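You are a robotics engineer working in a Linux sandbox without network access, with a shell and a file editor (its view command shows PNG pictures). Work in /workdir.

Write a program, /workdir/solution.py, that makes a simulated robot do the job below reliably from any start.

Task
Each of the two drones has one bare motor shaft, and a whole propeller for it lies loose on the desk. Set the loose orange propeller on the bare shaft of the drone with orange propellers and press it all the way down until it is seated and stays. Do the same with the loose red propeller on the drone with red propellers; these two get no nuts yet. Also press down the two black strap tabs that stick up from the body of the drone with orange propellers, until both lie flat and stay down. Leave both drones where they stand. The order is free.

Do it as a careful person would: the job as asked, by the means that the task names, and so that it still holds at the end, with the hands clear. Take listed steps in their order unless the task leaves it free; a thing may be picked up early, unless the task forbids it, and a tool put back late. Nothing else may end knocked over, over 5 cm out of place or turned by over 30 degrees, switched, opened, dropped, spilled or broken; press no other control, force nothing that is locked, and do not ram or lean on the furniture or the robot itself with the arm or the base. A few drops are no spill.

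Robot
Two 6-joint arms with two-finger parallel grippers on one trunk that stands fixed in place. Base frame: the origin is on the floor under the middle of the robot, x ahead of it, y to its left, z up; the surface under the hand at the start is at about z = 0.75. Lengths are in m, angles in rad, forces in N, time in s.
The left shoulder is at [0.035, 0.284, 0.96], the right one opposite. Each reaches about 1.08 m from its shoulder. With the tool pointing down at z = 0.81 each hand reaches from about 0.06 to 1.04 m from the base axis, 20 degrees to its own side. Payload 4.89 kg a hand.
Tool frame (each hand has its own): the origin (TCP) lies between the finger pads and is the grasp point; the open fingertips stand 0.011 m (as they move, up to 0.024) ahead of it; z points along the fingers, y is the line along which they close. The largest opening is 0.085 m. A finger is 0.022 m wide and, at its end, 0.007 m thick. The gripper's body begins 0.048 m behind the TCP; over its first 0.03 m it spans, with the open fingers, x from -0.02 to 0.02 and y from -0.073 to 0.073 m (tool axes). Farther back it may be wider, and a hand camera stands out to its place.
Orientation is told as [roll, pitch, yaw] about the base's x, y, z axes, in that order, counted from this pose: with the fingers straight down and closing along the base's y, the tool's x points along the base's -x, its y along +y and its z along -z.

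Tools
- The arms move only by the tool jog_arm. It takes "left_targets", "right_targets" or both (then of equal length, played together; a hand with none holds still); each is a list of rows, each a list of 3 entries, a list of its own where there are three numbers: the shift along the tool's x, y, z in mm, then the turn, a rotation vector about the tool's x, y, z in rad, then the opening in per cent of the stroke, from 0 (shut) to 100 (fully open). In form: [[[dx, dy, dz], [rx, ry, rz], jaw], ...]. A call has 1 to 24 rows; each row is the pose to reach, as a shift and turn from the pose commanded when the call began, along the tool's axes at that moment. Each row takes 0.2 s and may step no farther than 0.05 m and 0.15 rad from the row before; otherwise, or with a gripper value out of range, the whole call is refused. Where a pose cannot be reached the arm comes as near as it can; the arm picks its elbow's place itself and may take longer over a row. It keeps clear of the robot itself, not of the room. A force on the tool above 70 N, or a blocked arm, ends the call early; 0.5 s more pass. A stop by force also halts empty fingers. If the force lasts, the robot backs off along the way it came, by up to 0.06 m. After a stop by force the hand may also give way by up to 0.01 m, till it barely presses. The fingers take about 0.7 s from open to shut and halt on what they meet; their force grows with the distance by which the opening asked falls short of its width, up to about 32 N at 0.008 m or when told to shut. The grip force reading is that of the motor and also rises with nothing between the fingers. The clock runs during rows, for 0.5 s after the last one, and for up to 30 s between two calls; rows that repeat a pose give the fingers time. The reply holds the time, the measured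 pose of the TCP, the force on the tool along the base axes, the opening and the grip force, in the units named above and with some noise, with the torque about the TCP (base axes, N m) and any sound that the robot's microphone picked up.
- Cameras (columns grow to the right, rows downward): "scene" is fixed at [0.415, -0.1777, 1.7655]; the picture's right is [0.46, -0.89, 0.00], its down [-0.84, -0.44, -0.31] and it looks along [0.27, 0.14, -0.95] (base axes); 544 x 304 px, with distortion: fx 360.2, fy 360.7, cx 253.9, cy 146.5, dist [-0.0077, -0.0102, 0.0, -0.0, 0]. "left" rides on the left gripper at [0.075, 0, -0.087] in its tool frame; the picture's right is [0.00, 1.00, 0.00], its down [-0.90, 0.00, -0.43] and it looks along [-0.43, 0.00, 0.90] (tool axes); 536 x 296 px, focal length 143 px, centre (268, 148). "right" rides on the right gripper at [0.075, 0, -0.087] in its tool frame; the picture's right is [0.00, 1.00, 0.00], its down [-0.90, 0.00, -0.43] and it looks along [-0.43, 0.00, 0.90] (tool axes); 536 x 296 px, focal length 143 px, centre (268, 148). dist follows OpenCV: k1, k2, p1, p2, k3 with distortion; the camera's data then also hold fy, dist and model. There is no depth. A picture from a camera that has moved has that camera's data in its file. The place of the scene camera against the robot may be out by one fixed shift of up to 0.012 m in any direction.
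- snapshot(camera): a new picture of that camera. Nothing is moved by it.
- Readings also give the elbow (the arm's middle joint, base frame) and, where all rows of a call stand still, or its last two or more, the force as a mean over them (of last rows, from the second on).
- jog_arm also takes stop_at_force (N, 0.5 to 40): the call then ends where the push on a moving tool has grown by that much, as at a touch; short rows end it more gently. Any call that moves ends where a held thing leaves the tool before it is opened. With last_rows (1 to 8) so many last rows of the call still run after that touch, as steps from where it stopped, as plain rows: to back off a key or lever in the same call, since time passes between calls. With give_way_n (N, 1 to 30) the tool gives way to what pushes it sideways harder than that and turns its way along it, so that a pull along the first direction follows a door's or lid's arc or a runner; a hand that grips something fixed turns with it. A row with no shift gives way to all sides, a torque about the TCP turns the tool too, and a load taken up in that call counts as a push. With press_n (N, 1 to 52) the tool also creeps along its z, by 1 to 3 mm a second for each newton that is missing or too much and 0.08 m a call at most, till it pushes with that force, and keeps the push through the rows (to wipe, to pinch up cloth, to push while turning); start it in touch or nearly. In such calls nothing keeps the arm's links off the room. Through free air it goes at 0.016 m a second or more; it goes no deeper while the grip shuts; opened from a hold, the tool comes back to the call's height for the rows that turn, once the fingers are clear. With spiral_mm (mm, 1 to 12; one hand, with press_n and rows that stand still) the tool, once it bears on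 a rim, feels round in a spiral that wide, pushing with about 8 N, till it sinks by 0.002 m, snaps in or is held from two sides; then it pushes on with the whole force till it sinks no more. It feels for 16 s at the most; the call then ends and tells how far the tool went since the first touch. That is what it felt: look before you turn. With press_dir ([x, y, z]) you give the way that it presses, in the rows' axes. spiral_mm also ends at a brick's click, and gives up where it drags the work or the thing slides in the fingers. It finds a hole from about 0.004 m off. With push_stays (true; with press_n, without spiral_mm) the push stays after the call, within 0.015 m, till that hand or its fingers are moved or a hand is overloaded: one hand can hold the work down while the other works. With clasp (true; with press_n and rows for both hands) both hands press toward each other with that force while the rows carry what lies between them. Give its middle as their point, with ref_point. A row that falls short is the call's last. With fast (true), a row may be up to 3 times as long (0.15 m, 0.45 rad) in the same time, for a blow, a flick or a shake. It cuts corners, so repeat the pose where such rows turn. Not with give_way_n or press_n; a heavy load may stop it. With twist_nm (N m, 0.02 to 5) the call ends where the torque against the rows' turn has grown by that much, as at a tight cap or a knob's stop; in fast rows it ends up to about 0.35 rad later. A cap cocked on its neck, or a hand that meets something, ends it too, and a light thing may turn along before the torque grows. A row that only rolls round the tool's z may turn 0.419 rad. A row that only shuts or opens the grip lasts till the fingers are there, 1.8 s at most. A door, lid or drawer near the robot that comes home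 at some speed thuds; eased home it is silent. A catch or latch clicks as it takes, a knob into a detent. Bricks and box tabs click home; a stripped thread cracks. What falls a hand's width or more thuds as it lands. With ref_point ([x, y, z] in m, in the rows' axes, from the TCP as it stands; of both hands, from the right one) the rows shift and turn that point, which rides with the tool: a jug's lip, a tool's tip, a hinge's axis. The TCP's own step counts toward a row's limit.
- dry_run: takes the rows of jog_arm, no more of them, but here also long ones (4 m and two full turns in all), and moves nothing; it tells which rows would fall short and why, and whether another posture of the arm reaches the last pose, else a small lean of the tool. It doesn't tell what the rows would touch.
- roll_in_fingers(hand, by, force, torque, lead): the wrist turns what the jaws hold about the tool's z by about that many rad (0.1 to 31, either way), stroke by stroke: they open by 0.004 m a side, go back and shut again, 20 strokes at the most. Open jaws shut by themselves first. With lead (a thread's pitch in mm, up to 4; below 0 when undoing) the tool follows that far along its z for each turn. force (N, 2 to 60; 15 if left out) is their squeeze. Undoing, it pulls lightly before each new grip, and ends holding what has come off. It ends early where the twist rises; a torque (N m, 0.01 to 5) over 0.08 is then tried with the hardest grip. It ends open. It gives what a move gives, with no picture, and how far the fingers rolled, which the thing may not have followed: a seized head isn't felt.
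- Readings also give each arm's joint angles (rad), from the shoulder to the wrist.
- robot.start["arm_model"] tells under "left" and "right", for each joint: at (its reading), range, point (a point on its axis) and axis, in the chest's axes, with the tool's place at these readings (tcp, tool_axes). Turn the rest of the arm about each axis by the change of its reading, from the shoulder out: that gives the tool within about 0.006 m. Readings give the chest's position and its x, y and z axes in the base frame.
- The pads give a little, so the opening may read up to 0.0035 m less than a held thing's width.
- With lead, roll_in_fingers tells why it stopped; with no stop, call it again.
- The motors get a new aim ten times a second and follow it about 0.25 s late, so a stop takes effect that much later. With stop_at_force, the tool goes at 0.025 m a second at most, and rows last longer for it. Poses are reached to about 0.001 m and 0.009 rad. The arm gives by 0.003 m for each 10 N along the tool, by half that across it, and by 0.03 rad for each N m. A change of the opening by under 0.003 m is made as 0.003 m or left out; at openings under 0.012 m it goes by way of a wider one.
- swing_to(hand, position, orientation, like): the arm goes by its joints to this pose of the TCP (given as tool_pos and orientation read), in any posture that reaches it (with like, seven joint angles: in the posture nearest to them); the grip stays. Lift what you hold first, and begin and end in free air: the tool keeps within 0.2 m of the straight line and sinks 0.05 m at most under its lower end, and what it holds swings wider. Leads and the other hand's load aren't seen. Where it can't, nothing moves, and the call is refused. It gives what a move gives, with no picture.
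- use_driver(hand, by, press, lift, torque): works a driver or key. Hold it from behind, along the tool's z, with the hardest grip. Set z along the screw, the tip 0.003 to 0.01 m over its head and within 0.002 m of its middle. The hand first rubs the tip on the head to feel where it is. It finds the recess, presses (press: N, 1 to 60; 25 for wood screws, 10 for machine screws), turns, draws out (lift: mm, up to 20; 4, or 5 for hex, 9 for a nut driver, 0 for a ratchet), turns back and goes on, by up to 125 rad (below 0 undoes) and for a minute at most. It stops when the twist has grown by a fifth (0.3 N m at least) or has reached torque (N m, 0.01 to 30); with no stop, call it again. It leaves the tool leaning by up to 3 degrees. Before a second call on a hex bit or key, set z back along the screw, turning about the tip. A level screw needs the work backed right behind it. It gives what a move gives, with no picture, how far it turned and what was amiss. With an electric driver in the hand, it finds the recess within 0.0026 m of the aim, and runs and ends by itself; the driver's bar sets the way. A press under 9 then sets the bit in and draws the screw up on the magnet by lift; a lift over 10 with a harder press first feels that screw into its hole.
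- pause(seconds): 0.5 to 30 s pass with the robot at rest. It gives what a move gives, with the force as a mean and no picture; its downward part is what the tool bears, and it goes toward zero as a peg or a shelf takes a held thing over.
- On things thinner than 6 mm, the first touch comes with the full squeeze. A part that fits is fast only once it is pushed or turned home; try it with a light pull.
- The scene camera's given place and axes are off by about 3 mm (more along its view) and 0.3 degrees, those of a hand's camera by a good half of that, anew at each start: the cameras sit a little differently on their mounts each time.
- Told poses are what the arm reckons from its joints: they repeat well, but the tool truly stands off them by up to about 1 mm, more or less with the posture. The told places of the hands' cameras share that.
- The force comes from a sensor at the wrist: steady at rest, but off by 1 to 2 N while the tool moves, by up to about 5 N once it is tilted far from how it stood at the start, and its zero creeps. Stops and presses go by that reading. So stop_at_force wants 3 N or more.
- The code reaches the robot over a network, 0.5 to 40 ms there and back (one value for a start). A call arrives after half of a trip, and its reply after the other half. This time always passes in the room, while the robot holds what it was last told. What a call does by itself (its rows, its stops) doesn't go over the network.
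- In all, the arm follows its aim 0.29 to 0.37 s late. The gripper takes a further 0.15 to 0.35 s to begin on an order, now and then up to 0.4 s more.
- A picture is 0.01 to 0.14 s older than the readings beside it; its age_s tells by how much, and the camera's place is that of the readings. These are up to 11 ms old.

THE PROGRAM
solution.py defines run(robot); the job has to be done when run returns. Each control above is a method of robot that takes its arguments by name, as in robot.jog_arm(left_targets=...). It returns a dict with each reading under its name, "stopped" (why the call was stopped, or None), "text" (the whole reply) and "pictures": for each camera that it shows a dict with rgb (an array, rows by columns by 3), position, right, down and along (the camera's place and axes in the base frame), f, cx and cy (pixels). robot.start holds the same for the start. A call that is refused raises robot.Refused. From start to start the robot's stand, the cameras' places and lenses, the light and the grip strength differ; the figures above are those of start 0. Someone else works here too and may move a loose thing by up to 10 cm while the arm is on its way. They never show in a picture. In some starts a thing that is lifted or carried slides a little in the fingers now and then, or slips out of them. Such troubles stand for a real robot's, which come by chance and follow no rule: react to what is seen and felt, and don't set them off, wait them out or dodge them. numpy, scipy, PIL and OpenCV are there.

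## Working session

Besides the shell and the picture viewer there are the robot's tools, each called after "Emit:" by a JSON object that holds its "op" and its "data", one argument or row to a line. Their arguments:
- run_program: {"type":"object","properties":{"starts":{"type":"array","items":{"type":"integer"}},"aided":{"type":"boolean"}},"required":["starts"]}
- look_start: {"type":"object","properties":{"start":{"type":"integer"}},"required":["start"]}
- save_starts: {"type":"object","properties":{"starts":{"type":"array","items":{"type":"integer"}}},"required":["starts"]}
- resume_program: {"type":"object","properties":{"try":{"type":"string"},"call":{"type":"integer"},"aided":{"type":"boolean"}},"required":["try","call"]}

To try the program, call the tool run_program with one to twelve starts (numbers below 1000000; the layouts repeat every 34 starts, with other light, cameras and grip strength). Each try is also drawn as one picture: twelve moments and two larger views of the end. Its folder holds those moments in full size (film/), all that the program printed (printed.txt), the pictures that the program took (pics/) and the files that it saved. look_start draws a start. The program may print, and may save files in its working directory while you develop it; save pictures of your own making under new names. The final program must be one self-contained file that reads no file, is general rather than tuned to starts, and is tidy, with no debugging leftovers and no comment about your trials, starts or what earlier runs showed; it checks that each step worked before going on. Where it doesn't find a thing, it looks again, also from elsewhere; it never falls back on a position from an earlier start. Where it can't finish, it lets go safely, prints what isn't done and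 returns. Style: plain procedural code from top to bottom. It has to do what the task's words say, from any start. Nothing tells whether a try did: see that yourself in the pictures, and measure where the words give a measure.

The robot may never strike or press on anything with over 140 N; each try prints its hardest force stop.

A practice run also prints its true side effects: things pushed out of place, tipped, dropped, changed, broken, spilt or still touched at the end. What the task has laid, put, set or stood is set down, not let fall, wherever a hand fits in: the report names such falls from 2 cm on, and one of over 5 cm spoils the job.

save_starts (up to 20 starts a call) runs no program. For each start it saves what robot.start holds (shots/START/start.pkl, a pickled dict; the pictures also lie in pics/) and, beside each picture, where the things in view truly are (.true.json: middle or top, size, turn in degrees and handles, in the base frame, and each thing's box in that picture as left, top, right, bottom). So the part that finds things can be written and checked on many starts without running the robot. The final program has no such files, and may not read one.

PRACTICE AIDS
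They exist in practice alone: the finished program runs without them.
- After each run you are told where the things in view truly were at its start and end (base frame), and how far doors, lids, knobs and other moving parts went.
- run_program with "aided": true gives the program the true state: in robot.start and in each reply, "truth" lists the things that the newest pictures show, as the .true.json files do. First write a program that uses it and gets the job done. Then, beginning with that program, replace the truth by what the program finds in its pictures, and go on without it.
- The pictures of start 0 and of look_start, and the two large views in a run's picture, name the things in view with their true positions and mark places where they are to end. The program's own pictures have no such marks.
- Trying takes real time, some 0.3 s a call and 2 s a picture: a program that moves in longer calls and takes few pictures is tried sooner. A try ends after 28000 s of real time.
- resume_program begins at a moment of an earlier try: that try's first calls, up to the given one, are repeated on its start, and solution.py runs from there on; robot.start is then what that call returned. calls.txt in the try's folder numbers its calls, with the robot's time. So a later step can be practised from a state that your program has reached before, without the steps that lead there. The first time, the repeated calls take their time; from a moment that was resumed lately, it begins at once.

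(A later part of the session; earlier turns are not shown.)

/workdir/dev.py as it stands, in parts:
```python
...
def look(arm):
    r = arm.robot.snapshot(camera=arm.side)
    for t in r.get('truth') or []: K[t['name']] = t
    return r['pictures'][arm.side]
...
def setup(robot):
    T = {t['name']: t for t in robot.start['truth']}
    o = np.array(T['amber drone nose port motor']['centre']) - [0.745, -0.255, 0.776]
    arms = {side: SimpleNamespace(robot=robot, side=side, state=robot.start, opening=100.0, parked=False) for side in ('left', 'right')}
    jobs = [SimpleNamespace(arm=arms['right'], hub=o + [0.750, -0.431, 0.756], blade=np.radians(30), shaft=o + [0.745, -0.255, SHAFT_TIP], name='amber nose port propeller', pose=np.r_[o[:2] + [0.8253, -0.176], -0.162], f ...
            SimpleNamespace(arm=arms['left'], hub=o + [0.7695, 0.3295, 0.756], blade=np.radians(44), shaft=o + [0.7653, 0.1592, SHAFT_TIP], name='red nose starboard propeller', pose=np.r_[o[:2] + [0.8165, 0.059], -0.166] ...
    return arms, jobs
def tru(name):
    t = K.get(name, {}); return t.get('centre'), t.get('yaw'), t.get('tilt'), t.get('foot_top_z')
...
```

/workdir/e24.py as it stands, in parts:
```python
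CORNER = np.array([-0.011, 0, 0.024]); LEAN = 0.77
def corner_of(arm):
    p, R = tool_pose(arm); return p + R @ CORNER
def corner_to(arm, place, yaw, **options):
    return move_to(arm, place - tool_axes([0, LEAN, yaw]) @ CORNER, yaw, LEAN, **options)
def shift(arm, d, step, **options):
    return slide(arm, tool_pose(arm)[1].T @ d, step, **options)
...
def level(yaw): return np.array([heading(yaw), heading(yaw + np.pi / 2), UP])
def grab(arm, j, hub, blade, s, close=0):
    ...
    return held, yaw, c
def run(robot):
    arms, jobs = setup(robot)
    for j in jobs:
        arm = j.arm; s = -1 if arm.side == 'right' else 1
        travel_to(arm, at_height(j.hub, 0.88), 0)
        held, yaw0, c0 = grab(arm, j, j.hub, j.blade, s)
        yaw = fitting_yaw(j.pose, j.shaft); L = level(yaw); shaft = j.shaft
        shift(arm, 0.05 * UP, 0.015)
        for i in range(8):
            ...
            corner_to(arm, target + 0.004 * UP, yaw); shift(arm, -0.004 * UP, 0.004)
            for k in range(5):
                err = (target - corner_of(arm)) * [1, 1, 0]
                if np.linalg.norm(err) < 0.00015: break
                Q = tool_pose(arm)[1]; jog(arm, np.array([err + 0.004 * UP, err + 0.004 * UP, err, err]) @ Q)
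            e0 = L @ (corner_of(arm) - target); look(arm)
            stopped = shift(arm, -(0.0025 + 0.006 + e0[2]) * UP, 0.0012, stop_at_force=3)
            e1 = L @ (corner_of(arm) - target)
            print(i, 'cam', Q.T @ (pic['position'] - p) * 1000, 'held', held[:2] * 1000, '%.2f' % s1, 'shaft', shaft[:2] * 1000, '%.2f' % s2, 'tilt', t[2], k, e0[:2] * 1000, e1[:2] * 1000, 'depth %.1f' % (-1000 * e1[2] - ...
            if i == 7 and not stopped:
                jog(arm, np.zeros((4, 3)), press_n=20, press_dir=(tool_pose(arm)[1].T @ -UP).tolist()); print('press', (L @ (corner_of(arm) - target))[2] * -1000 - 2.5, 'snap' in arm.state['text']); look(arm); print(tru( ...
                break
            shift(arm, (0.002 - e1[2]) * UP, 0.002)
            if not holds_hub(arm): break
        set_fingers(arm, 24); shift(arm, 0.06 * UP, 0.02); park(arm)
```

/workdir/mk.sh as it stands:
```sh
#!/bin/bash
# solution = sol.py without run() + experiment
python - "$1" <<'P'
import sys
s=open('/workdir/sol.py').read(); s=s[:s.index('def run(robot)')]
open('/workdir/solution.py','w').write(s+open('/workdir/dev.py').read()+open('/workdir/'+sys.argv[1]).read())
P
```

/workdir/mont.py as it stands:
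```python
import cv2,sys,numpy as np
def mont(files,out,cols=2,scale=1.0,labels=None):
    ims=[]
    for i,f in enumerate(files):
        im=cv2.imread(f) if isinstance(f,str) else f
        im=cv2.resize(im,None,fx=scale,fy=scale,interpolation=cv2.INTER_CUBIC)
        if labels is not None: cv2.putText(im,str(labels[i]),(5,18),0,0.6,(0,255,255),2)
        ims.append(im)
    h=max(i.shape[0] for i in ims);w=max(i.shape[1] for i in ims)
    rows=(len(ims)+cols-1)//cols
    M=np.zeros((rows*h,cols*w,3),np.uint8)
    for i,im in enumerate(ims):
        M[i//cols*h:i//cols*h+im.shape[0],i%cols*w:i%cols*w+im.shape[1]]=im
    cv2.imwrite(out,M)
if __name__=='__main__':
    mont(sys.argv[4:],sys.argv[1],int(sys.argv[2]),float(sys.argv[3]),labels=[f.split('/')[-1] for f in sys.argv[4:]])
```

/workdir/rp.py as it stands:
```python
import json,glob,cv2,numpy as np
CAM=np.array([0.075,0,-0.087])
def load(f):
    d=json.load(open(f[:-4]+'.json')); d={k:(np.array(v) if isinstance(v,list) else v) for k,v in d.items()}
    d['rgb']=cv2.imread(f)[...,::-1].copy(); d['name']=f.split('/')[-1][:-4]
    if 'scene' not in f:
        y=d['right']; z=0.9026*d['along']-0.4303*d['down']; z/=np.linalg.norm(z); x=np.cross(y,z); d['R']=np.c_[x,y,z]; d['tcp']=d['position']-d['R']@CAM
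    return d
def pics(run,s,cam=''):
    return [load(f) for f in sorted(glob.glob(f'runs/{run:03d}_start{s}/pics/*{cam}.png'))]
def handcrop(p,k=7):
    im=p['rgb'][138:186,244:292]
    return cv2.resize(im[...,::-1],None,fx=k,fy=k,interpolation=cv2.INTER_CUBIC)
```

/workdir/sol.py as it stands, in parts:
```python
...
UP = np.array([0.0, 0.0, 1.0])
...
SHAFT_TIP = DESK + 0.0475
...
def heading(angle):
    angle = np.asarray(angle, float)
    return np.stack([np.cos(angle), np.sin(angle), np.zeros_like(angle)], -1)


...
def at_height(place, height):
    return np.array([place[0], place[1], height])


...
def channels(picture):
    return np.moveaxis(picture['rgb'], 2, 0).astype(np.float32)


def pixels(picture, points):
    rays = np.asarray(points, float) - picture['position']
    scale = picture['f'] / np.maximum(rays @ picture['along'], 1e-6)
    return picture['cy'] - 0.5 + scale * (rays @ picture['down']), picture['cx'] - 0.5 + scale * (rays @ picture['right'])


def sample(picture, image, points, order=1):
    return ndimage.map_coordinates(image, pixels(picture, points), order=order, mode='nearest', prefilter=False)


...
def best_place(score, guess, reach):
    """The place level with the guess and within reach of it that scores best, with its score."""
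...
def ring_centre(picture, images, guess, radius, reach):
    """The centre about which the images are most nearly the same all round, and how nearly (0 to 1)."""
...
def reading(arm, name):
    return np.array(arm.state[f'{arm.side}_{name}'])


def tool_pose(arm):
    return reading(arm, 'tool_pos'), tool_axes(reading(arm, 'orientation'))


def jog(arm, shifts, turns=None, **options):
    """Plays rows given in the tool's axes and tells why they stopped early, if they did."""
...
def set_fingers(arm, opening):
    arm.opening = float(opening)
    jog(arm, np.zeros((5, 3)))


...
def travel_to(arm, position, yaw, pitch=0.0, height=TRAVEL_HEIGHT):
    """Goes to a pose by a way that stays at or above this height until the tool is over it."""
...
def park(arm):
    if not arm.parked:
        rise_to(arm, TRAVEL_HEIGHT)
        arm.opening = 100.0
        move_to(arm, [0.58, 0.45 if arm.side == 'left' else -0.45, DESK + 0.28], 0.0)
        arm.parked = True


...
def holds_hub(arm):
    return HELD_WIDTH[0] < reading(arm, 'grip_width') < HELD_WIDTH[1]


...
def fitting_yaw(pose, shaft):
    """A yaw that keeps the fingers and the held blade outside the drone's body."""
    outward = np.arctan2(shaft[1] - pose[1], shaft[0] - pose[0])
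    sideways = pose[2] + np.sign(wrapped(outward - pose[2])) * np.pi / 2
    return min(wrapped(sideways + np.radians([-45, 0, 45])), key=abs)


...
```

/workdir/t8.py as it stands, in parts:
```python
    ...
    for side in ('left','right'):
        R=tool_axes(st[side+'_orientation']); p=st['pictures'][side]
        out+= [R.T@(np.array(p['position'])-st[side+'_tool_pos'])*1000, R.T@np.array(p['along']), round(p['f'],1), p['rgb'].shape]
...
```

Emit:
{"op": "run_program", "data": {
  "starts": [3],
  "aided": true
}}

```text
start 3: the program ran to its end; ended at 261 s after 209 calls; force stops 0; side effects: red drone prop1 tipped; picture: runs/028_start3/film.png
truly, at the start (base frame, m): amber drone nose port motor middle [0.695, -0.205, 0.776], turned to -0.0 degrees (shut 0.0, open 360.0); red drone nose starboard motor middle [0.715, 0.209, 0.776], turned to 0.0 degrees (shut 0.0, open 360.0); amber drone nose strap tab middle [0.789, -0.075, 0.808], turned to 70.0 degrees (shut 0.0, open 70.0); amber drone tail strap tab middle [0.814, -0.201, 0.817], turned to 70.0 degrees (shut 0.0, open 70.0); red drone nose strap tab middle [0.777, 0.147, 0.796], turned to -0.0 degrees (shut 0.0, open 70.0); red drone nose battery strap middle [0.772, 0.122, 0.79], slid to -0.0 (shut -0.003, open 0.003); red-propeller drone middle [0.767, 0.109, 0.777], turned -99.0 degrees; red tail starboard propeller middle [0.844, 0.199, 0.786], turned -90.0 degrees; tied strap bundle middle [0.831, 0.247, 0.77], turned -88.0 degrees; red drone tail starboard motor middle [0.847, 0.187, 0.776], turned to -0.3 degrees (shut 0.0, open 360.0); red drone tail battery strap middle [0.811, 0.09, 0.792], slid to -0.0 (shut -0.003, open 0.003); red nose starboard propeller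 middle [0.713, 0.371, 0.754], turned -90.0 degrees; red nose port propeller middle [0.69, 0.019, 0.786], turned -89.0 degrees; red drone tail strap tab middle [0.807, 0.065, 0.797], turned to -0.0 degrees (shut 0.0, open 70.0); red drone nose port motor middle [0.686, 0.031, 0.775], turned to 0.3 degrees (shut 0.0, open 360.0); red drone power socket middle [0.865, 0.099, 0.807], turned to 8.0 degrees (shut -15.0, open 45.0)
truly, at the end (base frame, m): amber drone nose port motor middle [0.695, -0.206, 0.774], turned to 5.7 degrees (shut 0.0, open 360.0); red drone nose starboard motor middle [0.716, 0.209, 0.776], turned to 1.3 degrees (shut 0.0, open 360.0); amber drone nose strap tab middle [0.786, -0.074, 0.809], turned to 70.0 degrees (shut 0.0, open 70.0); amber drone tail strap tab middle [0.813, -0.2, 0.819], turned to 70.0 degrees (shut 0.0, open 70.0); drone video goggles middle [0.743, -0.592, 0.801], turned -20.0 degrees; red nose starboard propeller middle [0.762, 0.232, 0.758], turned -68.0 degrees; amber nose port propeller middle [0.72, -0.211, 0.764], turned -95.0 degrees; padded pouch middle [0.87, -0.377, 0.77]; amber tail port propeller middle [0.818, -0.22, 0.79], turned -89.0 degrees; tied strap bundle middle [0.831, 0.247, 0.77], turned -88.0 degrees; amber drone tail port motor middle [0.828, -0.227, 0.778], turned to -0.0 degrees (shut 0.0, open 360.0); yellow battery black lead middle [0.893, 0.498, 0.758]; yellow battery red lead middle [0.901, 0.499, 0.762]; yellow battery plug middle [0.899, 0.424, 0.754], turned -180.0 degrees; red drone nose strap tab middle [0.777, 0.147, 0.796], turned to -0.0 degrees (shut 0.0, open 70.0); yellow battery middle [0.895, 0.6, 0.768], turned -90.0 degrees
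truly, parts that move: amber drone nose port motor turns from 0 (shut) to 360 (open) degrees: -0 at the start, -8.2 to 5.9 on the way, 5.7 at the end; red drone nose starboard motor turns from 0 (shut) to 360 (open) degrees: 0 at the start, -0.2 to 1.3 on the way, 1.3 at the end; amber drone nose strap tab turns from 0 (shut) to 70 (open) degrees: 70 at the start, 70 to 70 on the way, 70 at the end; amber drone tail strap tab turns from 0 (shut) to 70 (open) degrees: 70 at the start, 70 to 70 on the way, 70 at the end; red drone nose strap tab turns from 0 (shut) to 70 (open) degrees: -0 at the start, -0 to -0 on the way, -0 at the end; red drone nose battery strap slides from -3 (shut) to 3 (open) mm: -0 at the start, -0 to -0 on the way, -0 at the end; red drone tail starboard motor turns from 0 (shut) to 360 (open) degrees: -0.3 at the start, -0.3 to 0.1 on the way, 0 at the end; red drone tail battery strap slides from -3 (shut) to 3 (open) mm: -0 at the start, -0 to -0 on the way, -0 at the end
right floor 0.7530 h 2.5 held [ 4.39 -0.17  1.52] 0.99 0.0136 25.1 ([0.704, -0.399, 0.768], -87.0, 0, [0.764, 0.773])
0 cam [ 75.43   0.23 -88.83] held [3.95 0.06] 0.99 shaft [ 696.04 -207.38] 0.94 tilt 0 1 [-0.04  0.07] [-0.02  0.43] depth 6.2 IN 0.0136
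1 cam [ 74.81  -0.31 -89.16] held [3.4  0.13] 0.98 shaft [ 695.96 -207.11] 0.81 tilt 1 4 [ 0.42 -0.03] [ 0.53 -0.23] depth 2.0 miss 0.0136
2 cam [ 75.37   0.17 -88.89] held [3.64 0.01] 0.98 shaft [ 696.38 -207.29] 0.69 tilt 0 4 [-0.15 -0.03] [-0.11 -0.31] depth 6.2 IN 0.0136
3 cam [ 74.86  -0.45 -89.24] held [ 3.44 -0.  ] 0.98 shaft [ 696.36 -207.51] 0.86 tilt 1 4 [-0.32 -0.22] [-0.63 -0.49] depth 6.4 IN 0.0136
4 cam [ 75.49   0.78 -88.15] held [3.99 0.07] 0.98 shaft [ 696.96 -208.11] 0.84 tilt 0 4 [ 0.24 -0.28] [ 0.76 -0.36] depth 0.8 miss 0.0136
5 cam [ 75.56   0.35 -88.85] held [3.38 0.18] 0.97 shaft [ 698.49 -207.09] 0.56 tilt 0 4 [ 0.14 -0.21] [ 0.5  -0.17] depth 2.1 miss 0.0136
6 cam [ 75.47   0.25 -89.07] held [3.55 0.19] 0.97 shaft [ 697.6  -207.96] 0.59 tilt 0 0 [ 0.02 -0.12] [0.4  0.27] depth 2.1 miss 0.0136
7 cam [ 75.39   0.07 -88.74] held [ 3.46 -0.1 ] 0.98 shaft [ 700.89 -204.89] 0.41 tilt 0 4 [0.52 0.28] [0.7  0.57] depth 1.9 miss 0.0136
left floor 0.7493 h 1.7 held [ 3.38 -1.88  2.3 ] 0.99 0.0136 26.8 ([0.717, 0.369, 0.766], -93.0, 0, [0.762, 0.77])
0 cam [ 75.9   -1.14 -87.03] held [ 2.65 -1.68] 0.94 shaft [716.7  207.33] 0.99 tilt 0 4 [ 0.39 -0.42] [ 0.42 -0.58] depth 2.1 miss 0.0136
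1 cam [ 75.96  -1.29 -86.84] held [ 2.4  -1.88] 0.94 shaft [716.7  207.24] 0.95 tilt 0 4 [0.61 0.42] [0.85 0.1 ] depth 1.7 miss 0.0136
2 cam [ 76.15   0.12 -86.23] held [ 2.27 -1.76] 0.94 shaft [717.08 207.36] 0.94 tilt 0 4 [-0.14  0.1 ] [-0.18  0.38] depth 2.2 miss 0.0136
3 cam [ 75.77  -0.75 -86.32] held [ 2.68 -1.95] 0.95 shaft [717.28 207.31] 0.94 tilt 0 4 [0.09 0.23] [-0.06  0.38] depth 1.8 miss 0.0136
4 cam [ 75.92  -1.5  -86.61] held [ 2.5  -2.01] 0.94 shaft [717.43 207.24] 0.93 tilt 0 4 [-0.46  0.82] [-0.26  0.95] depth 1.9 miss 0.0136
5 cam [ 76.33  -0.8  -85.64] held [ 2.47 -2.05] 0.95 shaft [717.19 207.33] 0.92 tilt 1 1 [-0.08 -0.1 ] [-0.27  0.18] depth 1.9 miss 0.0136
6 cam [ 75.32  -1.76 -86.84] held [ 2.4  -2.03] 0.96 shaft [717.37 207.29] 0.96 tilt 0 4 [0.58 0.3 ] [0.58 0.3 ] depth 2.1 miss 0.0136
7 cam [ 74.52  -1.22 -87.6 ] held [ 2.74 -2.24] 0.94 shaft [717.7  207.29] 0.96 tilt 0 1 [-0.12  0.05] [ 0.7  -0.57] depth 1.8 miss 0.0136
```

```bash
cd /workdir && python - <<'P'
s=open('e24.py').read(); open('lean.py','w').write(s[:s.index('def run(robot)')])
P
cat lean.py > e25.py; cat >> e25.py <<'E'
def run(robot):
    arms, jobs = setup(robot)
    j = jobs[1]; arm = j.arm; yaw = 0.6; T = j.shaft + 0.05 * UP
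    corner_to(arm, T, yaw)
    print(arm.state.keys(), list(arm.state.get('pictures') or []))
    def rep(tag):
        p, Q = tool_pose(arm); r = robot.snapshot(camera=arm.side); pic = r['pictures'][arm.side]
        print(tag, arm.state['clock'], 'tcp', (p - p0) * 1000, 'ori', (reading(arm, 'orientation') - [0, LEAN, yaw]) * 1000, 'cam', (pic['position'] - c0) * 1000, 'along', (pic['along'] - a0) * 1000, pic.get('age_s'))
    p0 = tool_pose(arm)[0]; pic = look(arm); c0 = pic['position']; a0 = pic['along']; print(pic.keys())
    for k in range(3):
        rep('moved')
        for i in range(4):
            arm.state = robot.pause(seconds=0.5); rep('  pause')
        Q = tool_pose(arm)[1]; jog(arm, np.array([0.004 * UP, 0.004 * UP, 0 * UP, 0 * UP]) @ Q)
    for i in range(4):
        jog(arm, np.zeros((2, 3))); rep('  still')
E
./mk.sh e25.py
```

```text
(no output)
```

Emit:
{"op": "run_program", "data": {
  "starts": [3],
  "aided": true
}}

```text
start 3: the program ran to its end; ended at 24 s after 40 calls; force stops 0; side effects: none; picture: runs/029_start3/film.png
truly, at the start (base frame, m): amber drone nose port motor middle [0.695, -0.205, 0.776], turned to -0.0 degrees (shut 0.0, open 360.0); red drone nose starboard motor middle [0.715, 0.209, 0.776], turned to 0.0 degrees (shut 0.0, open 360.0); amber drone nose strap tab middle [0.789, -0.075, 0.808], turned to 70.0 degrees (shut 0.0, open 70.0); amber drone tail strap tab middle [0.814, -0.201, 0.817], turned to 70.0 degrees (shut 0.0, open 70.0); red drone nose strap tab middle [0.777, 0.147, 0.796], turned to -0.0 degrees (shut 0.0, open 70.0); red drone nose battery strap middle [0.772, 0.122, 0.79], slid to -0.0 (shut -0.003, open 0.003); red-propeller drone middle [0.767, 0.109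, 0.777], turned -99.0 degrees; red tail starboard propeller middle [0.844, 0.199, 0.786], turned -90.0 degrees; tied strap bundle middle [0.831, 0.247, 0.77], turned -88.0 degrees; red drone tail starboard motor middle [0.847, 0.187, 0.776], turned to -0.3 degrees (shut 0.0, open 360.0); red drone tail battery strap middle [0.811, 0.09, 0.792], slid to -0.0 (shut -0.003, open 0.003); red nose starboard propeller middle [0.713, 0.371, 0.754], turned -90.0 degrees; red nose port propeller middle [0.69, 0.019, 0.786], turned -89.0 degrees; red drone tail strap tab middle [0.807, 0.065, 0.797], turned to -0.0 degrees (shut 0.0, open 70.0); red drone nose port motor middle [0.686, 0.031, 0.775], turned to 0.3 degrees (shut 0.0, open 360.0); red drone power socket middle [0.865, 0.099, 0.807], turned to 8.0 degrees (shut -15.0, open 45.0)
truly, at the end (base frame, m): amber drone nose port motor middle [0.695, -0.205, 0.776], turned to -0.0 degrees (shut 0.0, open 360.0); red drone nose starboard motor middle [0.715, 0.209, 0.776], turned to 0.0 degrees (shut 0.0, open 360.0); amber drone nose strap tab middle [0.789, -0.075, 0.808], turned to 70.0 degrees (shut 0.0, open 70.0); amber drone tail strap tab middle [0.814, -0.201, 0.817], turned to 70.0 degrees (shut 0.0, open 70.0); red drone nose strap tab middle [0.777, 0.147, 0.796], turned to -0.0 degrees (shut 0.0, open 70.0); red drone nose battery strap middle [0.772, 0.122, 0.79], slid to -0.0 (shut -0.003, open 0.003); red-propeller drone middle [0.767, 0.109, 0.777], turned -99.0 degrees; red tail starboard propeller middle [0.844, 0.199, 0.786], turned -90.0 degrees; tied strap bundle middle [0.831, 0.247, 0.77], turned -88.0 degrees; red drone tail starboard motor middle [0.847, 0.187, 0.776], turned to -0.3 degrees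 (shut 0.0, open 360.0); red drone tail battery strap middle [0.811, 0.09, 0.792], slid to -0.0 (shut -0.003, open 0.003); red drone tail strap tab middle [0.807, 0.065, 0.797], turned to -0.0 degrees (shut 0.0, open 70.0); red drone power socket middle [0.865, 0.099, 0.807], turned to 8.0 degrees (shut -15.0, open 45.0); red drone power wires middle [0.854, 0.093, 0.788], turned to -0.0 degrees (shut -10.0, open 10.0); red nose starboard propeller middle [0.713, 0.371, 0.754], turned -90.0 degrees; propeller nut middle [0.686, 0.03, 0.793], turned -89.0 degrees
truly, parts that move: amber drone nose port motor turns from 0 (shut) to 360 (open) degrees: -0 at the start, -0 to -0 on the way, -0 at the end; red drone nose starboard motor turns from 0 (shut) to 360 (open) degrees: 0 at the start, 0 to 0 on the way, 0 at the end; amber drone nose strap tab turns from 0 (shut) to 70 (open) degrees: 70 at the start, 70 to 70 on the way, 70 at the end; amber drone tail strap tab turns from 0 (shut) to 70 (open) degrees: 70 at the start, 70 to 70 on the way, 70 at the end; red drone nose strap tab turns from 0 (shut) to 70 (open) degrees: -0 at the start, -0 to -0 on the way, -0 at the end; red drone nose battery strap slides from -3 (shut) to 3 (open) mm: -0 at the start, -0 to -0 on the way, -0 at the end; red drone tail starboard motor turns from 0 (shut) to 360 (open) degrees: -0.3 at the start, -0.3 to -0.3 on the way, -0.3 at the end; red drone tail battery strap slides from -3 (shut) to 3 (open) mm: -0 at the start, -0 to -0 on the way, -0 at the end
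dict_keys(['stopped', 'text', 'clock', 'left_tool_pos', 'left_orientation', 'left_force', 'left_ft_torque', 'left_grip_width', 'left_grip_force', 'left_joint angles', 'left_elbow', 'right_tool_pos', 'right_orientation', 'right_force', 'right_ft_torque', 'right_grip_width', 'right_grip_force', 'right_joint angles', 'right_elbow', "left joints allow a turn about the tool's z of", 'chest position', 'chest axes', 'truth', 'pictures']) []
dict_keys(['position', 'right', 'down', 'along', 'f', 'cx', 'cy', 'age_s', 'rgb'])
moved 2.5 tcp [0. 0. 0.] ori [-2.  1.  0.] cam [0. 0. 0.] along [ 0.  -0.1  0. ] 0.027
  pause 3.5 tcp [0.1 0.  0.1] ori [-2.  1.  0.] cam [-0.1  0.   0.1] along [ 0.5 -0.1 -0.1] 0.031
  pause 4.6 tcp [0.1 0.  0. ] ori [-2.  1.  0.] cam [-0.1  0.   0.1] along [ 0.4 -0.1 -0.1] 0.034
  pause 5.6 tcp [0.1 0.  0.1] ori [-2.  1.  0.] cam [-0.1  0.   0.1] along [ 0.5 -0.1 -0.1] 0.028
  pause 6.7 tcp [0.1 0.  0.1] ori [-2.  1.  0.] cam [-0.1  0.   0.1] along [ 0.5 -0.1 -0.1] 0.022
moved 8.2 tcp [ 0.1  0.  -0.4] ori [-2.  1.  0.] cam [ 0.   0.  -0.3] along [ 0.3 -0.1  0. ] 0.051
  pause 9.2 tcp [ 0.1  0.  -0.3] ori [-2.  1.  0.] cam [ 0.   0.  -0.2] along [ 0.5 -0.1 -0.1] 0.021
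  pause 10.2 tcp [ 0.1  0.  -0.3] ori [-2.  1.  0.] cam [ 0.   0.  -0.3] along [ 0.5  0.  -0.1] 0.024
  pause 11.3 tcp [ 0.1  0.  -0.3] ori [-2.  1.  0.] cam [ 0.   0.  -0.3] along [ 0.4 -0.1 -0.1] 0.028
  pause 12.3 tcp [ 0.1  0.  -0.3] ori [-2.  1.  0.] cam [ 0.   0.  -0.3] along [ 0.4 -0.1 -0.1] 0.021
moved 13.8 tcp [ 0.1  0.  -0.2] ori [-2.  1.  0.] cam [ 0.   0.  -0.2] along [ 0.4 -0.1 -0.1] 0.04
  pause 14.8 tcp [ 0.2  0.  -0.1] ori [-2.  1.  0.] cam [ 0.   0.  -0.1] along [ 0.5  0.  -0.1] 0.044
  pause 15.9 tcp [ 0.2  0.  -0.1] ori [-2.  1.  0.] cam [ 0.   0.  -0.1] along [ 0.4 -0.1 -0.1] 0.048
  pause 16.9 tcp [ 0.2  0.  -0.1] ori [-2.  1.  0.] cam [ 0.   0.  -0.1] along [ 0.4 -0.1 -0.1] 0.041
  pause 17.9 tcp [ 0.2  0.  -0.1] ori [-2.  1.  0.] cam [ 0.   0.  -0.1] along [ 0.4 -0.1 -0.1] 0.045
  still 20.5 tcp [0.2 0.  0. ] ori [-2.  1.  0.] cam [0. 0. 0.] along [ 0.5 -0.1 -0.1] 0.05
  still 21.6 tcp [0.2 0.  0. ] ori [-2.  1.  0.] cam [0. 0. 0.] along [ 0.4 -0.1 -0.1] 0.047
  still 22.7 tcp [0.2 0.  0. ] ori [-2.  1.  0.] cam [0. 0. 0.] along [ 0.5 -0.1 -0.1] 0.044
  still 23.8 tcp [0.2 0.  0. ] ori [-2.  1.  0.] cam [0. 0. 0.] along [ 0.4 -0.1 -0.1] 0.031
```

```bash
cd /workdir && cat lean.py > e25.py; cat >> e25.py <<'E'
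def run(robot):
    arms, jobs = setup(robot)
    j = jobs[1]; arm = j.arm; yaw = fitting_yaw(j.pose, j.shaft); T = j.shaft + 0.05 * UP; L = level(yaw); arm.opening = 16.0
    corner_to(arm, T, yaw)
    def rep(tag, goal):
        p, Q = tool_pose(arm); c = corner_of(arm); o = reading(arm, 'orientation'); pic = look(arm); arm.state = robot.pause(seconds=0.5)
        print(tag, 'corner', L @ (c - goal) * 1000, 'later', L @ (corner_of(arm) - goal) * 1000, 'ori', (o - [0, LEAN, yaw]) * 1000, (reading(arm, 'orientation') - [0, LEAN, yaw]) * 1000, 'cam', Q.T @ (pic['position'] - p) * 1000)
    for k in range(3):
        spot = T - 0.0135 * L[0] + 0.0035 * UP
        corner_to(arm, spot, yaw, step=0.02); rep('spot  ', spot)
        corner_to(arm, T + 0.004 * UP, yaw); rep('over  ', T + 0.004 * UP); shift(arm, -0.004 * UP, 0.004); rep('down  ', T)
        for i in range(3):
            err = (T - corner_of(arm)) * [1, 1, 0]; Q = tool_pose(arm)[1]
            jog(arm, np.array([err + 0.004 * UP, err + 0.004 * UP, err, err]) @ Q); rep('  hop ', T)
        shift(arm, -0.008 * UP, 0.0012, stop_at_force=3); rep('probe ', T - 0.008 * UP); shift(arm, 0.010 * UP, 0.002)
E
./mk.sh e25.py
```

```text
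(no output)
```

Emit:
{"op": "run_program", "data": {
  "starts": [3],
  "aided": true
}}

```text
start 3: the program ran to its end; ended at 60 s after 67 calls; force stops 0; side effects: none; picture: runs/030_start3/film.png
truly, at the start (base frame, m): amber drone nose port motor middle [0.695, -0.205, 0.776], turned to -0.0 degrees (shut 0.0, open 360.0); red drone nose starboard motor middle [0.715, 0.209, 0.776], turned to 0.0 degrees (shut 0.0, open 360.0); amber drone nose strap tab middle [0.789, -0.075, 0.808], turned to 70.0 degrees (shut 0.0, open 70.0); amber drone tail strap tab middle [0.814, -0.201, 0.817], turned to 70.0 degrees (shut 0.0, open 70.0); red drone nose strap tab middle [0.777, 0.147, 0.796], turned to -0.0 degrees (shut 0.0, open 70.0); red drone nose battery strap middle [0.772, 0.122, 0.79], slid to -0.0 (shut -0.003, open 0.003); red-propeller drone middle [0.767, 0.109, 0.777], turned -99.0 degrees; red tail starboard propeller middle [0.844, 0.199, 0.786], turned -90.0 degrees; tied strap bundle middle [0.831, 0.247, 0.77], turned -88.0 degrees; red drone tail starboard motor middle [0.847, 0.187, 0.776], turned to -0.3 degrees (shut 0.0, open 360.0); red drone tail battery strap middle [0.811, 0.09, 0.792], slid to -0.0 (shut -0.003, open 0.003); red nose starboard propeller middle [0.713, 0.371, 0.754], turned -90.0 degrees; red nose port propeller middle [0.69, 0.019, 0.786], turned -89.0 degrees; red drone tail strap tab middle [0.807, 0.065, 0.797], turned to -0.0 degrees (shut 0.0, open 70.0); red drone nose port motor middle [0.686, 0.031, 0.775], turned to 0.3 degrees (shut 0.0, open 360.0); red drone power socket middle [0.865, 0.099, 0.807], turned to 8.0 degrees (shut -15.0, open 45.0)
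truly, at the end (base frame, m): amber drone nose port motor middle [0.695, -0.205, 0.776], turned to -0.0 degrees (shut 0.0, open 360.0); red drone nose starboard motor middle [0.715, 0.209, 0.776], turned to 0.0 degrees (shut 0.0, open 360.0); amber drone nose strap tab middle [0.789, -0.075, 0.808], turned to 70.0 degrees (shut 0.0, open 70.0); amber drone tail strap tab middle [0.814, -0.201, 0.817], turned to 70.0 degrees (shut 0.0, open 70.0); red drone nose strap tab middle [0.777, 0.147, 0.796], turned to -0.0 degrees (shut 0.0, open 70.0); red drone nose battery strap middle [0.772, 0.122, 0.79], slid to -0.0 (shut -0.003, open 0.003); red-propeller drone middle [0.767, 0.109, 0.777], turned -99.0 degrees; red tail starboard propeller middle [0.844, 0.199, 0.786], turned -90.0 degrees; tied strap bundle middle [0.831, 0.247, 0.77], turned -88.0 degrees; red drone tail starboard motor middle [0.847, 0.187, 0.776], turned to -0.3 degrees (shut 0.0, open 360.0); red drone tail battery strap middle [0.811, 0.09, 0.792], slid to -0.0 (shut -0.003, open 0.003); red drone tail strap tab middle [0.807, 0.065, 0.797], turned to -0.0 degrees (shut 0.0, open 70.0); red drone power socket middle [0.865, 0.099, 0.807], turned to 8.0 degrees (shut -15.0, open 45.0); red drone power wires middle [0.854, 0.093, 0.788], turned to -0.0 degrees (shut -10.0, open 10.0); red nose starboard propeller middle [0.713, 0.371, 0.754], turned -90.0 degrees; propeller nut middle [0.686, 0.03, 0.793], turned -89.0 degrees
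truly, parts that move: amber drone nose port motor turns from 0 (shut) to 360 (open) degrees: -0 at the start, -0 to -0 on the way, -0 at the end; red drone nose starboard motor turns from 0 (shut) to 360 (open) degrees: 0 at the start, 0 to 0 on the way, 0 at the end; amber drone nose strap tab turns from 0 (shut) to 70 (open) degrees: 70 at the start, 70 to 70 on the way, 70 at the end; amber drone tail strap tab turns from 0 (shut) to 70 (open) degrees: 70 at the start, 70 to 70 on the way, 70 at the end; red drone nose strap tab turns from 0 (shut) to 70 (open) degrees: -0 at the start, -0 to -0 on the way, -0 at the end; red drone nose battery strap slides from -3 (shut) to 3 (open) mm: -0 at the start, -0 to -0 on the way, -0 at the end; red drone tail starboard motor turns from 0 (shut) to 360 (open) degrees: -0.3 at the start, -0.3 to -0.3 on the way, -0.3 at the end; red drone tail battery strap slides from -3 (shut) to 3 (open) mm: -0 at the start, -0 to -0 on the way, -0 at the end
cam [ 75.63  -0.51 -87.01]
over   corner [0.31 0.16 0.17] later [0.14 0.06 0.26] ori [-5.  -5.  -7.4] [-5.  -6.  -8.4] cam [ 75.37  -0.75 -87.19]
down   corner [0.34 0.17 0.66] later [0.34 0.17 0.66] ori [-5.  -6.  -8.4] [-5.  -6.  -8.4] cam [ 74.94  -0.74 -86.91]
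  hop  corner [ 0.05 -0.24  0.26] later [ 0.05 -0.24  0.26] ori [-5.  -6.  -8.4] [-5.  -6.  -8.4] cam [ 75.    -0.68 -86.85]
  hop  corner [-0.04 -0.18  0.26] later [-0.04 -0.18  0.26] ori [-5.  -6.  -8.4] [-5.  -6.  -8.4] cam [ 75.    -0.68 -86.85]
  hop  corner [-0.12 -0.12  0.36] later [-0.12 -0.12  0.36] ori [-5.  -6.  -8.4] [-5.  -6.  -8.4] cam [ 74.96  -0.6  -86.89]
probe  corner [-0.15 -0.5   0.07] later [-0.13 -0.48  0.26] ori [-5.  -5.  -6.4] [-5.  -6.  -8.4] cam [ 75.3   -0.5  -86.85]
spot   corner [-0.08  0.04  0.72] later [-0.02  0.12  0.72] ori [1.  1.  5.6] [1.  1.  5.6] cam [ 75.35  -0.71 -86.99]
over   corner [ 0.48  0.55 -0.88] later [ 0.5   0.41 -0.78] ori [ 2.   1.  -2.4] [ 2.   1.  -2.4] cam [ 75.37  -0.79 -86.97]
down   corner [ 0.44  0.33 -0.68] later [ 0.52  0.27 -0.58] ori [ 2.   1.  -2.4] [ 2.   1.  -2.4] cam [ 75.17  -0.6  -86.61]
  hop  corner [-0.44 -0.39 -0.58] later [-0.44 -0.39 -0.48] ori [ 2.   1.  -2.4] [ 2.   1.  -2.4] cam [ 74.93  -0.72 -87.12]
  hop  corner [ 0.58  0.36 -0.78] later [ 0.52  0.27 -0.68] ori [ 2.   1.  -2.4] [ 2.   1.  -2.4] cam [ 75.44  -0.54 -86.77]
  hop  corner [-0.16 -0.34 -0.68] later [-0.16 -0.34 -0.68] ori [ 2.   1.  -2.4] [ 2.   1.  -2.4] cam [ 75.46  -0.46 -86.88]
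probe  corner [-0.05 -0.18 -0.78] later [-0.05 -0.18 -0.68] ori [ 2.   1.  -2.4] [ 2.   1.  -2.4] cam [ 75.36  -0.74 -86.84]
spot   corner [-0.04  0.29 -0.08] later [0.1  0.31 0.02] ori [2.  1.  5.6] [2.  1.  5.6] cam [ 75.22  -0.43 -86.7 ]
over   corner [ 0.15 -0.09  0.02] later [ 0.01 -0.11  0.12] ori [ 1.   1.  -3.4] [ 1.   1.  -3.4] cam [ 75.49  -0.65 -87.14]
down   corner [ 0.23 -0.15  0.22] later [ 0.23 -0.15  0.42] ori [ 1.   1.  -3.4] [ 1.   1.  -3.4] cam [ 75.73  -0.58 -86.76]
  hop  corner [ 0.23 -0.15  0.42] later [ 0.31 -0.21  0.52] ori [ 1.   1.  -3.4] [ 1.   1.  -3.4] cam [ 75.73  -0.58 -86.76]
  hop  corner [-0.74  0.55  0.32] later [-0.74  0.55  0.32] ori [ 1.   1.  -3.4] [ 1.   1.  -3.4] cam [ 75.5   -0.82 -86.99]
  hop  corner [-0.05 -0.19  0.02] later [ 0.03 -0.25  0.02] ori [ 1.   1.  -3.4] [ 1.   1.  -3.4] cam [ 75.3   -0.77 -87.18]
probe  corner [ 0.21 -0.01  0.02] later [ 0.21 -0.01  0.12] ori [ 1.   1.  -3.4] [ 1.   1.  -3.4] cam [ 75.27  -0.85 -87.07]
```

```bash
cd /workdir && cat > t7.py <<'E'
from rp import *
from sol import *
from mont import mont
np.set_printoptions(precision=2,suppress=True)
CORNER=np.array([-0.011,0,0.024]); ims=[];lab=[]
for cam in ('right','left'):
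    P=[p for p in pics(28,3,cam) if abs(p['R'][2,2])<0.9]
    for i,p in enumerate(P[1:]):
        R=p['R']; corner=p['tcp']+R@CORNER; out=-R[:,0]*[1,1,0]; out/=np.linalg.norm(out)
        g=corner+out*0.003+0.002*UP
        red,green,_=channels(p)
        h,s=ring_centre(p,[red-green],g,0.0048,0.004)
        print(cam,p['name'],'pix',np.array(pixels(p,h)),'%.2f'%s,'world',h*1000)
        if i in (0,1,2,3,4): ims.append(cv2.resize(p['rgb'][165:225,238:298,::-1],None,fx=6,fy=6,interpolation=cv2.INTER_CUBIC)); lab.append(p['name'])
mont(ims,'view/a.png',5,1,lab)
E
python t7.py
```

```text
right 015_right pix [181.92 267.05] 0.99 world [ 705.7  -385.73  770.16]
right 018_right pix [181.7  267.05] 0.99 world [ 687.1  -196.06  809.3 ]
right 023_right pix [181.91 267.  ] 0.98 world [ 696.41 -207.68  806.1 ]
right 028_right pix [181.28 267.12] 0.98 world [ 689.17 -197.72  809.62]
right 037_right pix [181.86 267.09] 0.98 world [ 696.59 -208.22  805.91]
right 042_right pix [181.32 267.07] 0.98 world [ 688.77 -197.75  809.81]
right 052_right pix [181.87 267.03] 0.98 world [ 696.52 -207.72  805.71]
right 057_right pix [181.29 267.07] 0.98 world [ 689.32 -198.15  809.82]
right 066_right pix [181.89 267.03] 0.98 world [ 696.46 -208.05  805.7 ]
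right 071_right pix [181.38 267.11] 0.97 world [ 689.51 -198.13  809.4 ]
right 081_right pix [181.84 267.11] 0.99 world [ 696.98 -208.82  805.72]
right 086_right pix [181.15 267.06] 0.97 world [ 689.95 -198.53  809.9 ]
right 095_right pix [181.9  267.08] 0.99 world [ 698.96 -208.42  806.2 ]
right 100_right pix [181.23 267.11] 0.97 world [ 691.66 -197.38  809.51]
right 103_right pix [181.91 267.13] 0.99 world [ 697.82 -208.57  806.13]
right 108_right pix [181.33 267.05] 0.98 world [ 690.66 -198.36  809.51]
right 117_right pix [182.01 266.95] 0.99 world [ 702.09 -205.9   805.92]
left 139_left pix [181.65 266.08] 0.99 world [725.28 375.99 765.72]
left 142_left pix [181.11 266.11] 0.94 world [706.3  199.73 807.09]
left 151_left pix [181.72 266.26] 0.99 world [717.82 207.31 803.97]
left 156_left pix [181.1  266.06] 0.94 world [707.02 198.23 807.3 ]
left 165_left pix [181.83 266.14] 0.99 world [717.27 208.15 804.28]
left 169_left pix [181.14 265.98] 0.94 world [706.92 198.04 807.34]
left 178_left pix [181.69 266.15] 0.99 world [717.48 207.6  804.07]
left 183_left pix [181.25 266.07] 0.95 world [707.9  198.29 807.66]
left 192_left pix [181.72 266.01] 0.99 world [717.55 207.6  803.78]
left 196_left pix [181.19 266.03] 0.94 world [708.15 197.72 807.32]
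left 205_left pix [181.86 266.11] 0.99 world [717.09 208.27 804.1 ]
left 209_left pix [181.37 265.97] 0.95 world [708.34 197.88 807.11]
left 214_left pix [181.76 266.13] 0.99 world [717.32 207.84 803.6 ]
left 218_left pix [181.31 266.06] 0.96 world [707.8  198.08 806.72]
left 227_left pix [181.84 265.93] 0.99 world [718.28 207.99 803.59]
left 231_left pix [181.24 265.97] 0.94 world [707.7  197.71 807.19]
left 235_left pix [181.8  266.09] 0.99 world [717.87 207.64 803.68]
```

View /workdir/view/a.png

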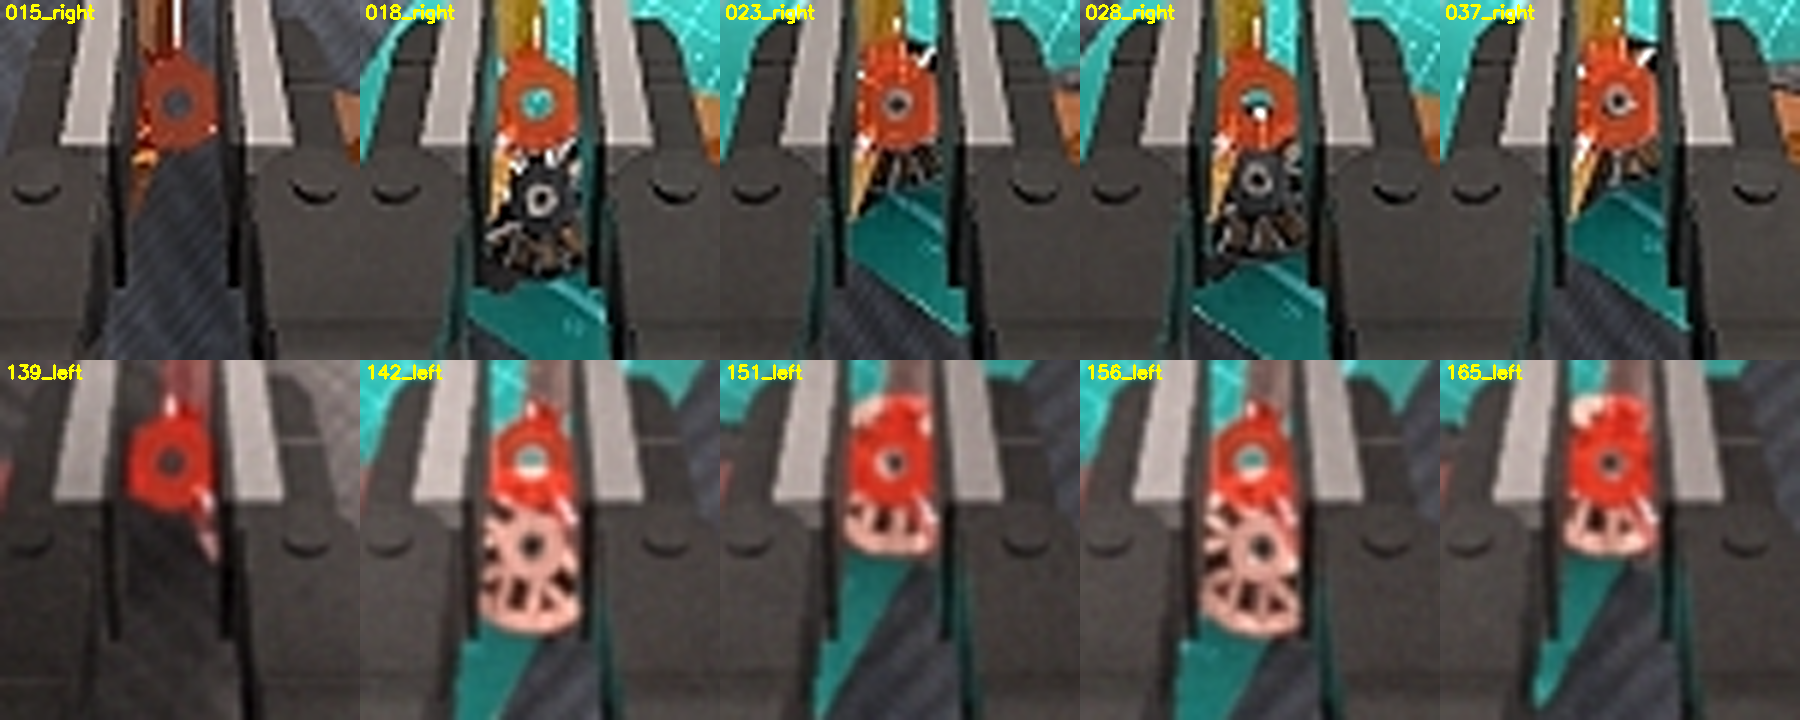

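```bash
cd /workdir && cat > t7.py <<'E'
from rp import *
from sol import *
np.set_printoptions(precision=2,suppress=True)
CORNER=np.array([-0.011,0,0.024])
def bore(p,img,guess,reach,r=0.0019):
    ring=heading(np.arange(16)*np.pi/8)
    def score(c):
        o=sample(p,img,c[:,None]+r*ring,3); i=sample(p,img,c[:,None]+0.0005*ring,3)
        return o.mean(1)-i.mean(1)
    return best_place(score,guess,reach)
for cam,sh in (('right',[0.696,-0.2074]),('left',[0.7167,0.2073])):
    P=[p for p in pics(28,3,cam) if abs(p['R'][2,2])<0.9][2:]
    sh=at_height(sh,SHAFT_TIP)
    for a,b in zip(P[::2],P[1::2]):
        R=a['R']; out=-R[:,0]*[1,1,0]; out/=np.linalg.norm(out); L=np.array([out,np.cross(UP,out)])
        s1,q1=ring_centre(a,[channels(a).mean(0)],sh,0.0042,0.002)
        s2,q2=bore(a,channels(a)[0],sh,0.002); sh=s2
        red,green,_=channels(b); h,s=ring_centre(b,[red-green],b['tcp']+b['R']@CORNER+out*0.003+0.002*UP,0.0048,0.004)
        s3,q3=bore(b,red,at_height(h,SHAFT_TIP),0.0018); s4,q4=bore(b,channels(b).max(0),at_height(h,SHAFT_TIP),0.0018,0.0016)
        print(cam,a['name'],'bore',s2[:2]*1000,round(q2),'ring-bore',L@(s1-s2)*1000,'through',L@(s3-s2)*1000,round(q3),L@(s4-s2)*1000,'hole-bore',L@(h-s2)*1000,L@(h-s3)*1000)
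E
python t7.py
```

```text
right 018_right bore [ 696.04 -207.33] 69 ring-bore [ 0.04 -0.03] through [-0.17  0.16] 74 [-0.18  0.19] hole-bore [0.49 0.09] [ 0.66 -0.07]
right 028_right bore [ 695.93 -207.2 ] 57 ring-bore [-0.06  0.07] through [-0.09  0.15] 78 [-0.06  0.16] hole-bore [ 1.2  -0.07] [ 1.29 -0.22]
right 042_right bore [ 696.36 -207.33] 61 ring-bore [-0.02  0.04] through [-0.2  -0.01] 78 [-0.17  0.02] hole-bore [ 0.4  -0.09] [ 0.6  -0.08]
right 057_right bore [ 696.31 -207.53] 54 ring-bore [0.01 0.05] through [0.03 0.32] 81 [0.02 0.35] hole-bore [ 0.49 -0.18] [ 0.46 -0.5 ]
right 071_right bore [ 696.93 -208.16] 62 ring-bore [-0.02  0.04] through [-0.82 -0.02] 77 [-0.79  0.01] hole-bore [ 0.58 -0.37] [ 1.39 -0.35]
right 086_right bore [ 696.51 -207.29] 67 ring-bore [1.   1.72] through [2.34 2.43] 60 [2.17 2.55] hole-bore [2.34 1.33] [ 0.  -1.1]
right 100_right bore [ 695.47 -208.11] 96 ring-bore [1.13 1.82] through [1.88 2.73] 46 [1.65 2.87] hole-bore [1.76 1.62] [-0.12 -1.12]
right 108_right bore [ 695.11 -208.29] 72 ring-bore [-0.11  0.27] through [1.88 7.33] 66 [2.01 7.32] hole-bore [2.15 7.06] [ 0.27 -0.28]
left 142_left bore [716.74 207.23] 81 ring-bore [0.02 0.1 ] through [ 0.25 -0.29] 71 [ 0.27 -0.3 ] hole-bore [ 0.9  -0.56] [ 0.65 -0.28]
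left 156_left bore [716.74 207.41] 80 ring-bore [-0.13 -0.1 ] through [ 0.07 -0.08] 69 [ 0.08 -0.11] hole-bore [0.83 0.3 ] [0.76 0.39]
left 169_left bore [716.99 207.41] 81 ring-bore [ 0.03 -0.11] through [ 0.03 -0.24] 70 [ 0.01 -0.26] hole-bore [ 0.52 -0.12] [0.49 0.12]
left 183_left bore [717.06 207.43] 87 ring-bore [ 0.12 -0.22] through [-0.04 -0.08] 74 [-0.03 -0.11] hole-bore [ 0.5  -0.13] [ 0.54 -0.05]
left 196_left bore [717.28 207.26] 91 ring-bore [ 0.13 -0.09] through [-0.04  0.39] 76 [-0.01  0.35] hole-bore [0.43 0.93] [0.47 0.54]
left 209_left bore [717.14 207.34] 91 ring-bore [ 0.04 -0.03] through [0.22 0.11] 74 [0.24 0.1 ] hole-bore [0.43 0.29] [0.21 0.18]
left 218_left bore [717.32 207.26] 91 ring-bore [0.06 0.01] through [0.29 0.11] 73 [0.32 0.07] hole-bore [1.21 0.05] [ 0.92 -0.06]
left 231_left bore [717.46 207.41] 79 ring-bore [ 0.14 -0.23] through [ 0.14 -0.05] 77 [ 0.14 -0.05] hole-bore [ 0.47 -0.04] [0.33 0.01]
```

```bash
cd /workdir && sed -i 's/LEAN = 0.77/LEAN = 0.68/' lean.py && cat >> lean.py <<'E'
def bore(picture, guess, reach):
    red = channels(picture)[0]; rim = heading(np.arange(16) * np.pi / 8)
    def score(c):
        o, i = (sample(picture, red, c[:, None] + r * rim, 3) for r in (0.0018, 0.0005))
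        return (o.mean(1) - 0.5 * o.std(1) - i.mean(1)) / (o.mean(1) + 10)
    return best_place(score, guess, reach)
def sight(arm, yaw):
    pic = look(arm); hole, s1 = ring(pic, corner_of(arm) + 0.003 * heading(yaw) + 0.002 * UP)
    b, s2 = bore(pic, at_height(hole, SHAFT_TIP), 0.0017)
    return hole, b, s1, s2
E
cat lean.py > e26.py; cat >> e26.py <<'E'
def run(robot):
    arms, jobs = setup(robot)
    for j in jobs:
        arm = j.arm; s = -1 if arm.side == 'right' else 1
        travel_to(arm, at_height(j.hub, 0.88), 0)
        held, yaw0, c0 = grab(arm, j, j.hub, j.blade, s)
        yaw = fitting_yaw(j.pose, j.shaft); L = level(yaw); shaft = j.shaft
        shift(arm, 0.05 * UP, 0.015)
        corner_to(arm, shaft - (held + [0.013, 0, 0]) @ L + 0.012 * UP, yaw, step=0.02)
        pic = look(arm); hole, s1 = ring(pic, corner_of(arm) + held @ L); shaft, s2 = bore(pic, shaft, 0.003); print('side look', L @ (shaft - j.shaft) * 1000, s2)
        shift(arm, (shaft - hole) * [1, 1, 0] - 0.001 * UP, 0.007)
        offs = [(0, 0), (0, 0), (0.5, 0), (-0.5, 0), (0, 0.5), (0, -0.5), (0, 0), (0, 0)]
        for i, off in enumerate(offs):
            want = np.r_[off, 0] / 1000 @ L; log = []
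            for k in range(3):
                hole, b, s1, s2 = sight(arm, yaw); log.append(L[:2] @ (hole - b) * 1000)
                err = (b + want - hole) * [1, 1, 0]
                if k < 2: shift(arm, err - 0.0022 * UP, 0.004)
            z = hole[2] - 0.004 - SHAFT_TIP; Q = tool_pose(arm)[1]
            n = int((z + 0.007) / 0.0012)
            stopped = jog(arm, np.array([err - 0.0012 * UP * min(r, n) for r in range(1, n + 2)]) @ Q, stop_at_force=3)
            h2, b2, s3, s4 = sight(arm, yaw); t = tru(j.name); depth = SHAFT_TIP + 0.004 - h2[2]
            print(i, off, *log, '%.2f %.2f z %.1f' % (s1, s2, z * 1000), 'end hole', L[:2] @ (h2 - b) * 1000, 'bore', L[:2] @ (b2 - b) * 1000, 'depth %.1f' % (depth * 1000), 'miss' if stopped else 'IN', t[2], reading(arm, 'grip_width'))
            if i == len(offs) - 1 and not stopped:
                jog(arm, np.zeros((4, 3)), press_n=20, press_dir=(tool_pose(arm)[1].T @ -UP).tolist()); print('press', 1000 * (SHAFT_TIP + 0.002 - corner_of(arm)[2]), 'snap' in arm.state['text']); look(arm); print(tru(j.name))
                break
            shift(arm, (depth + 0.007) * UP, 0.002)
            if not holds_hub(arm): break
        set_fingers(arm, 24); shift(arm, 0.06 * UP, 0.02); park(arm)
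E
./mk.sh e26.py
```

```text
(no output)
```

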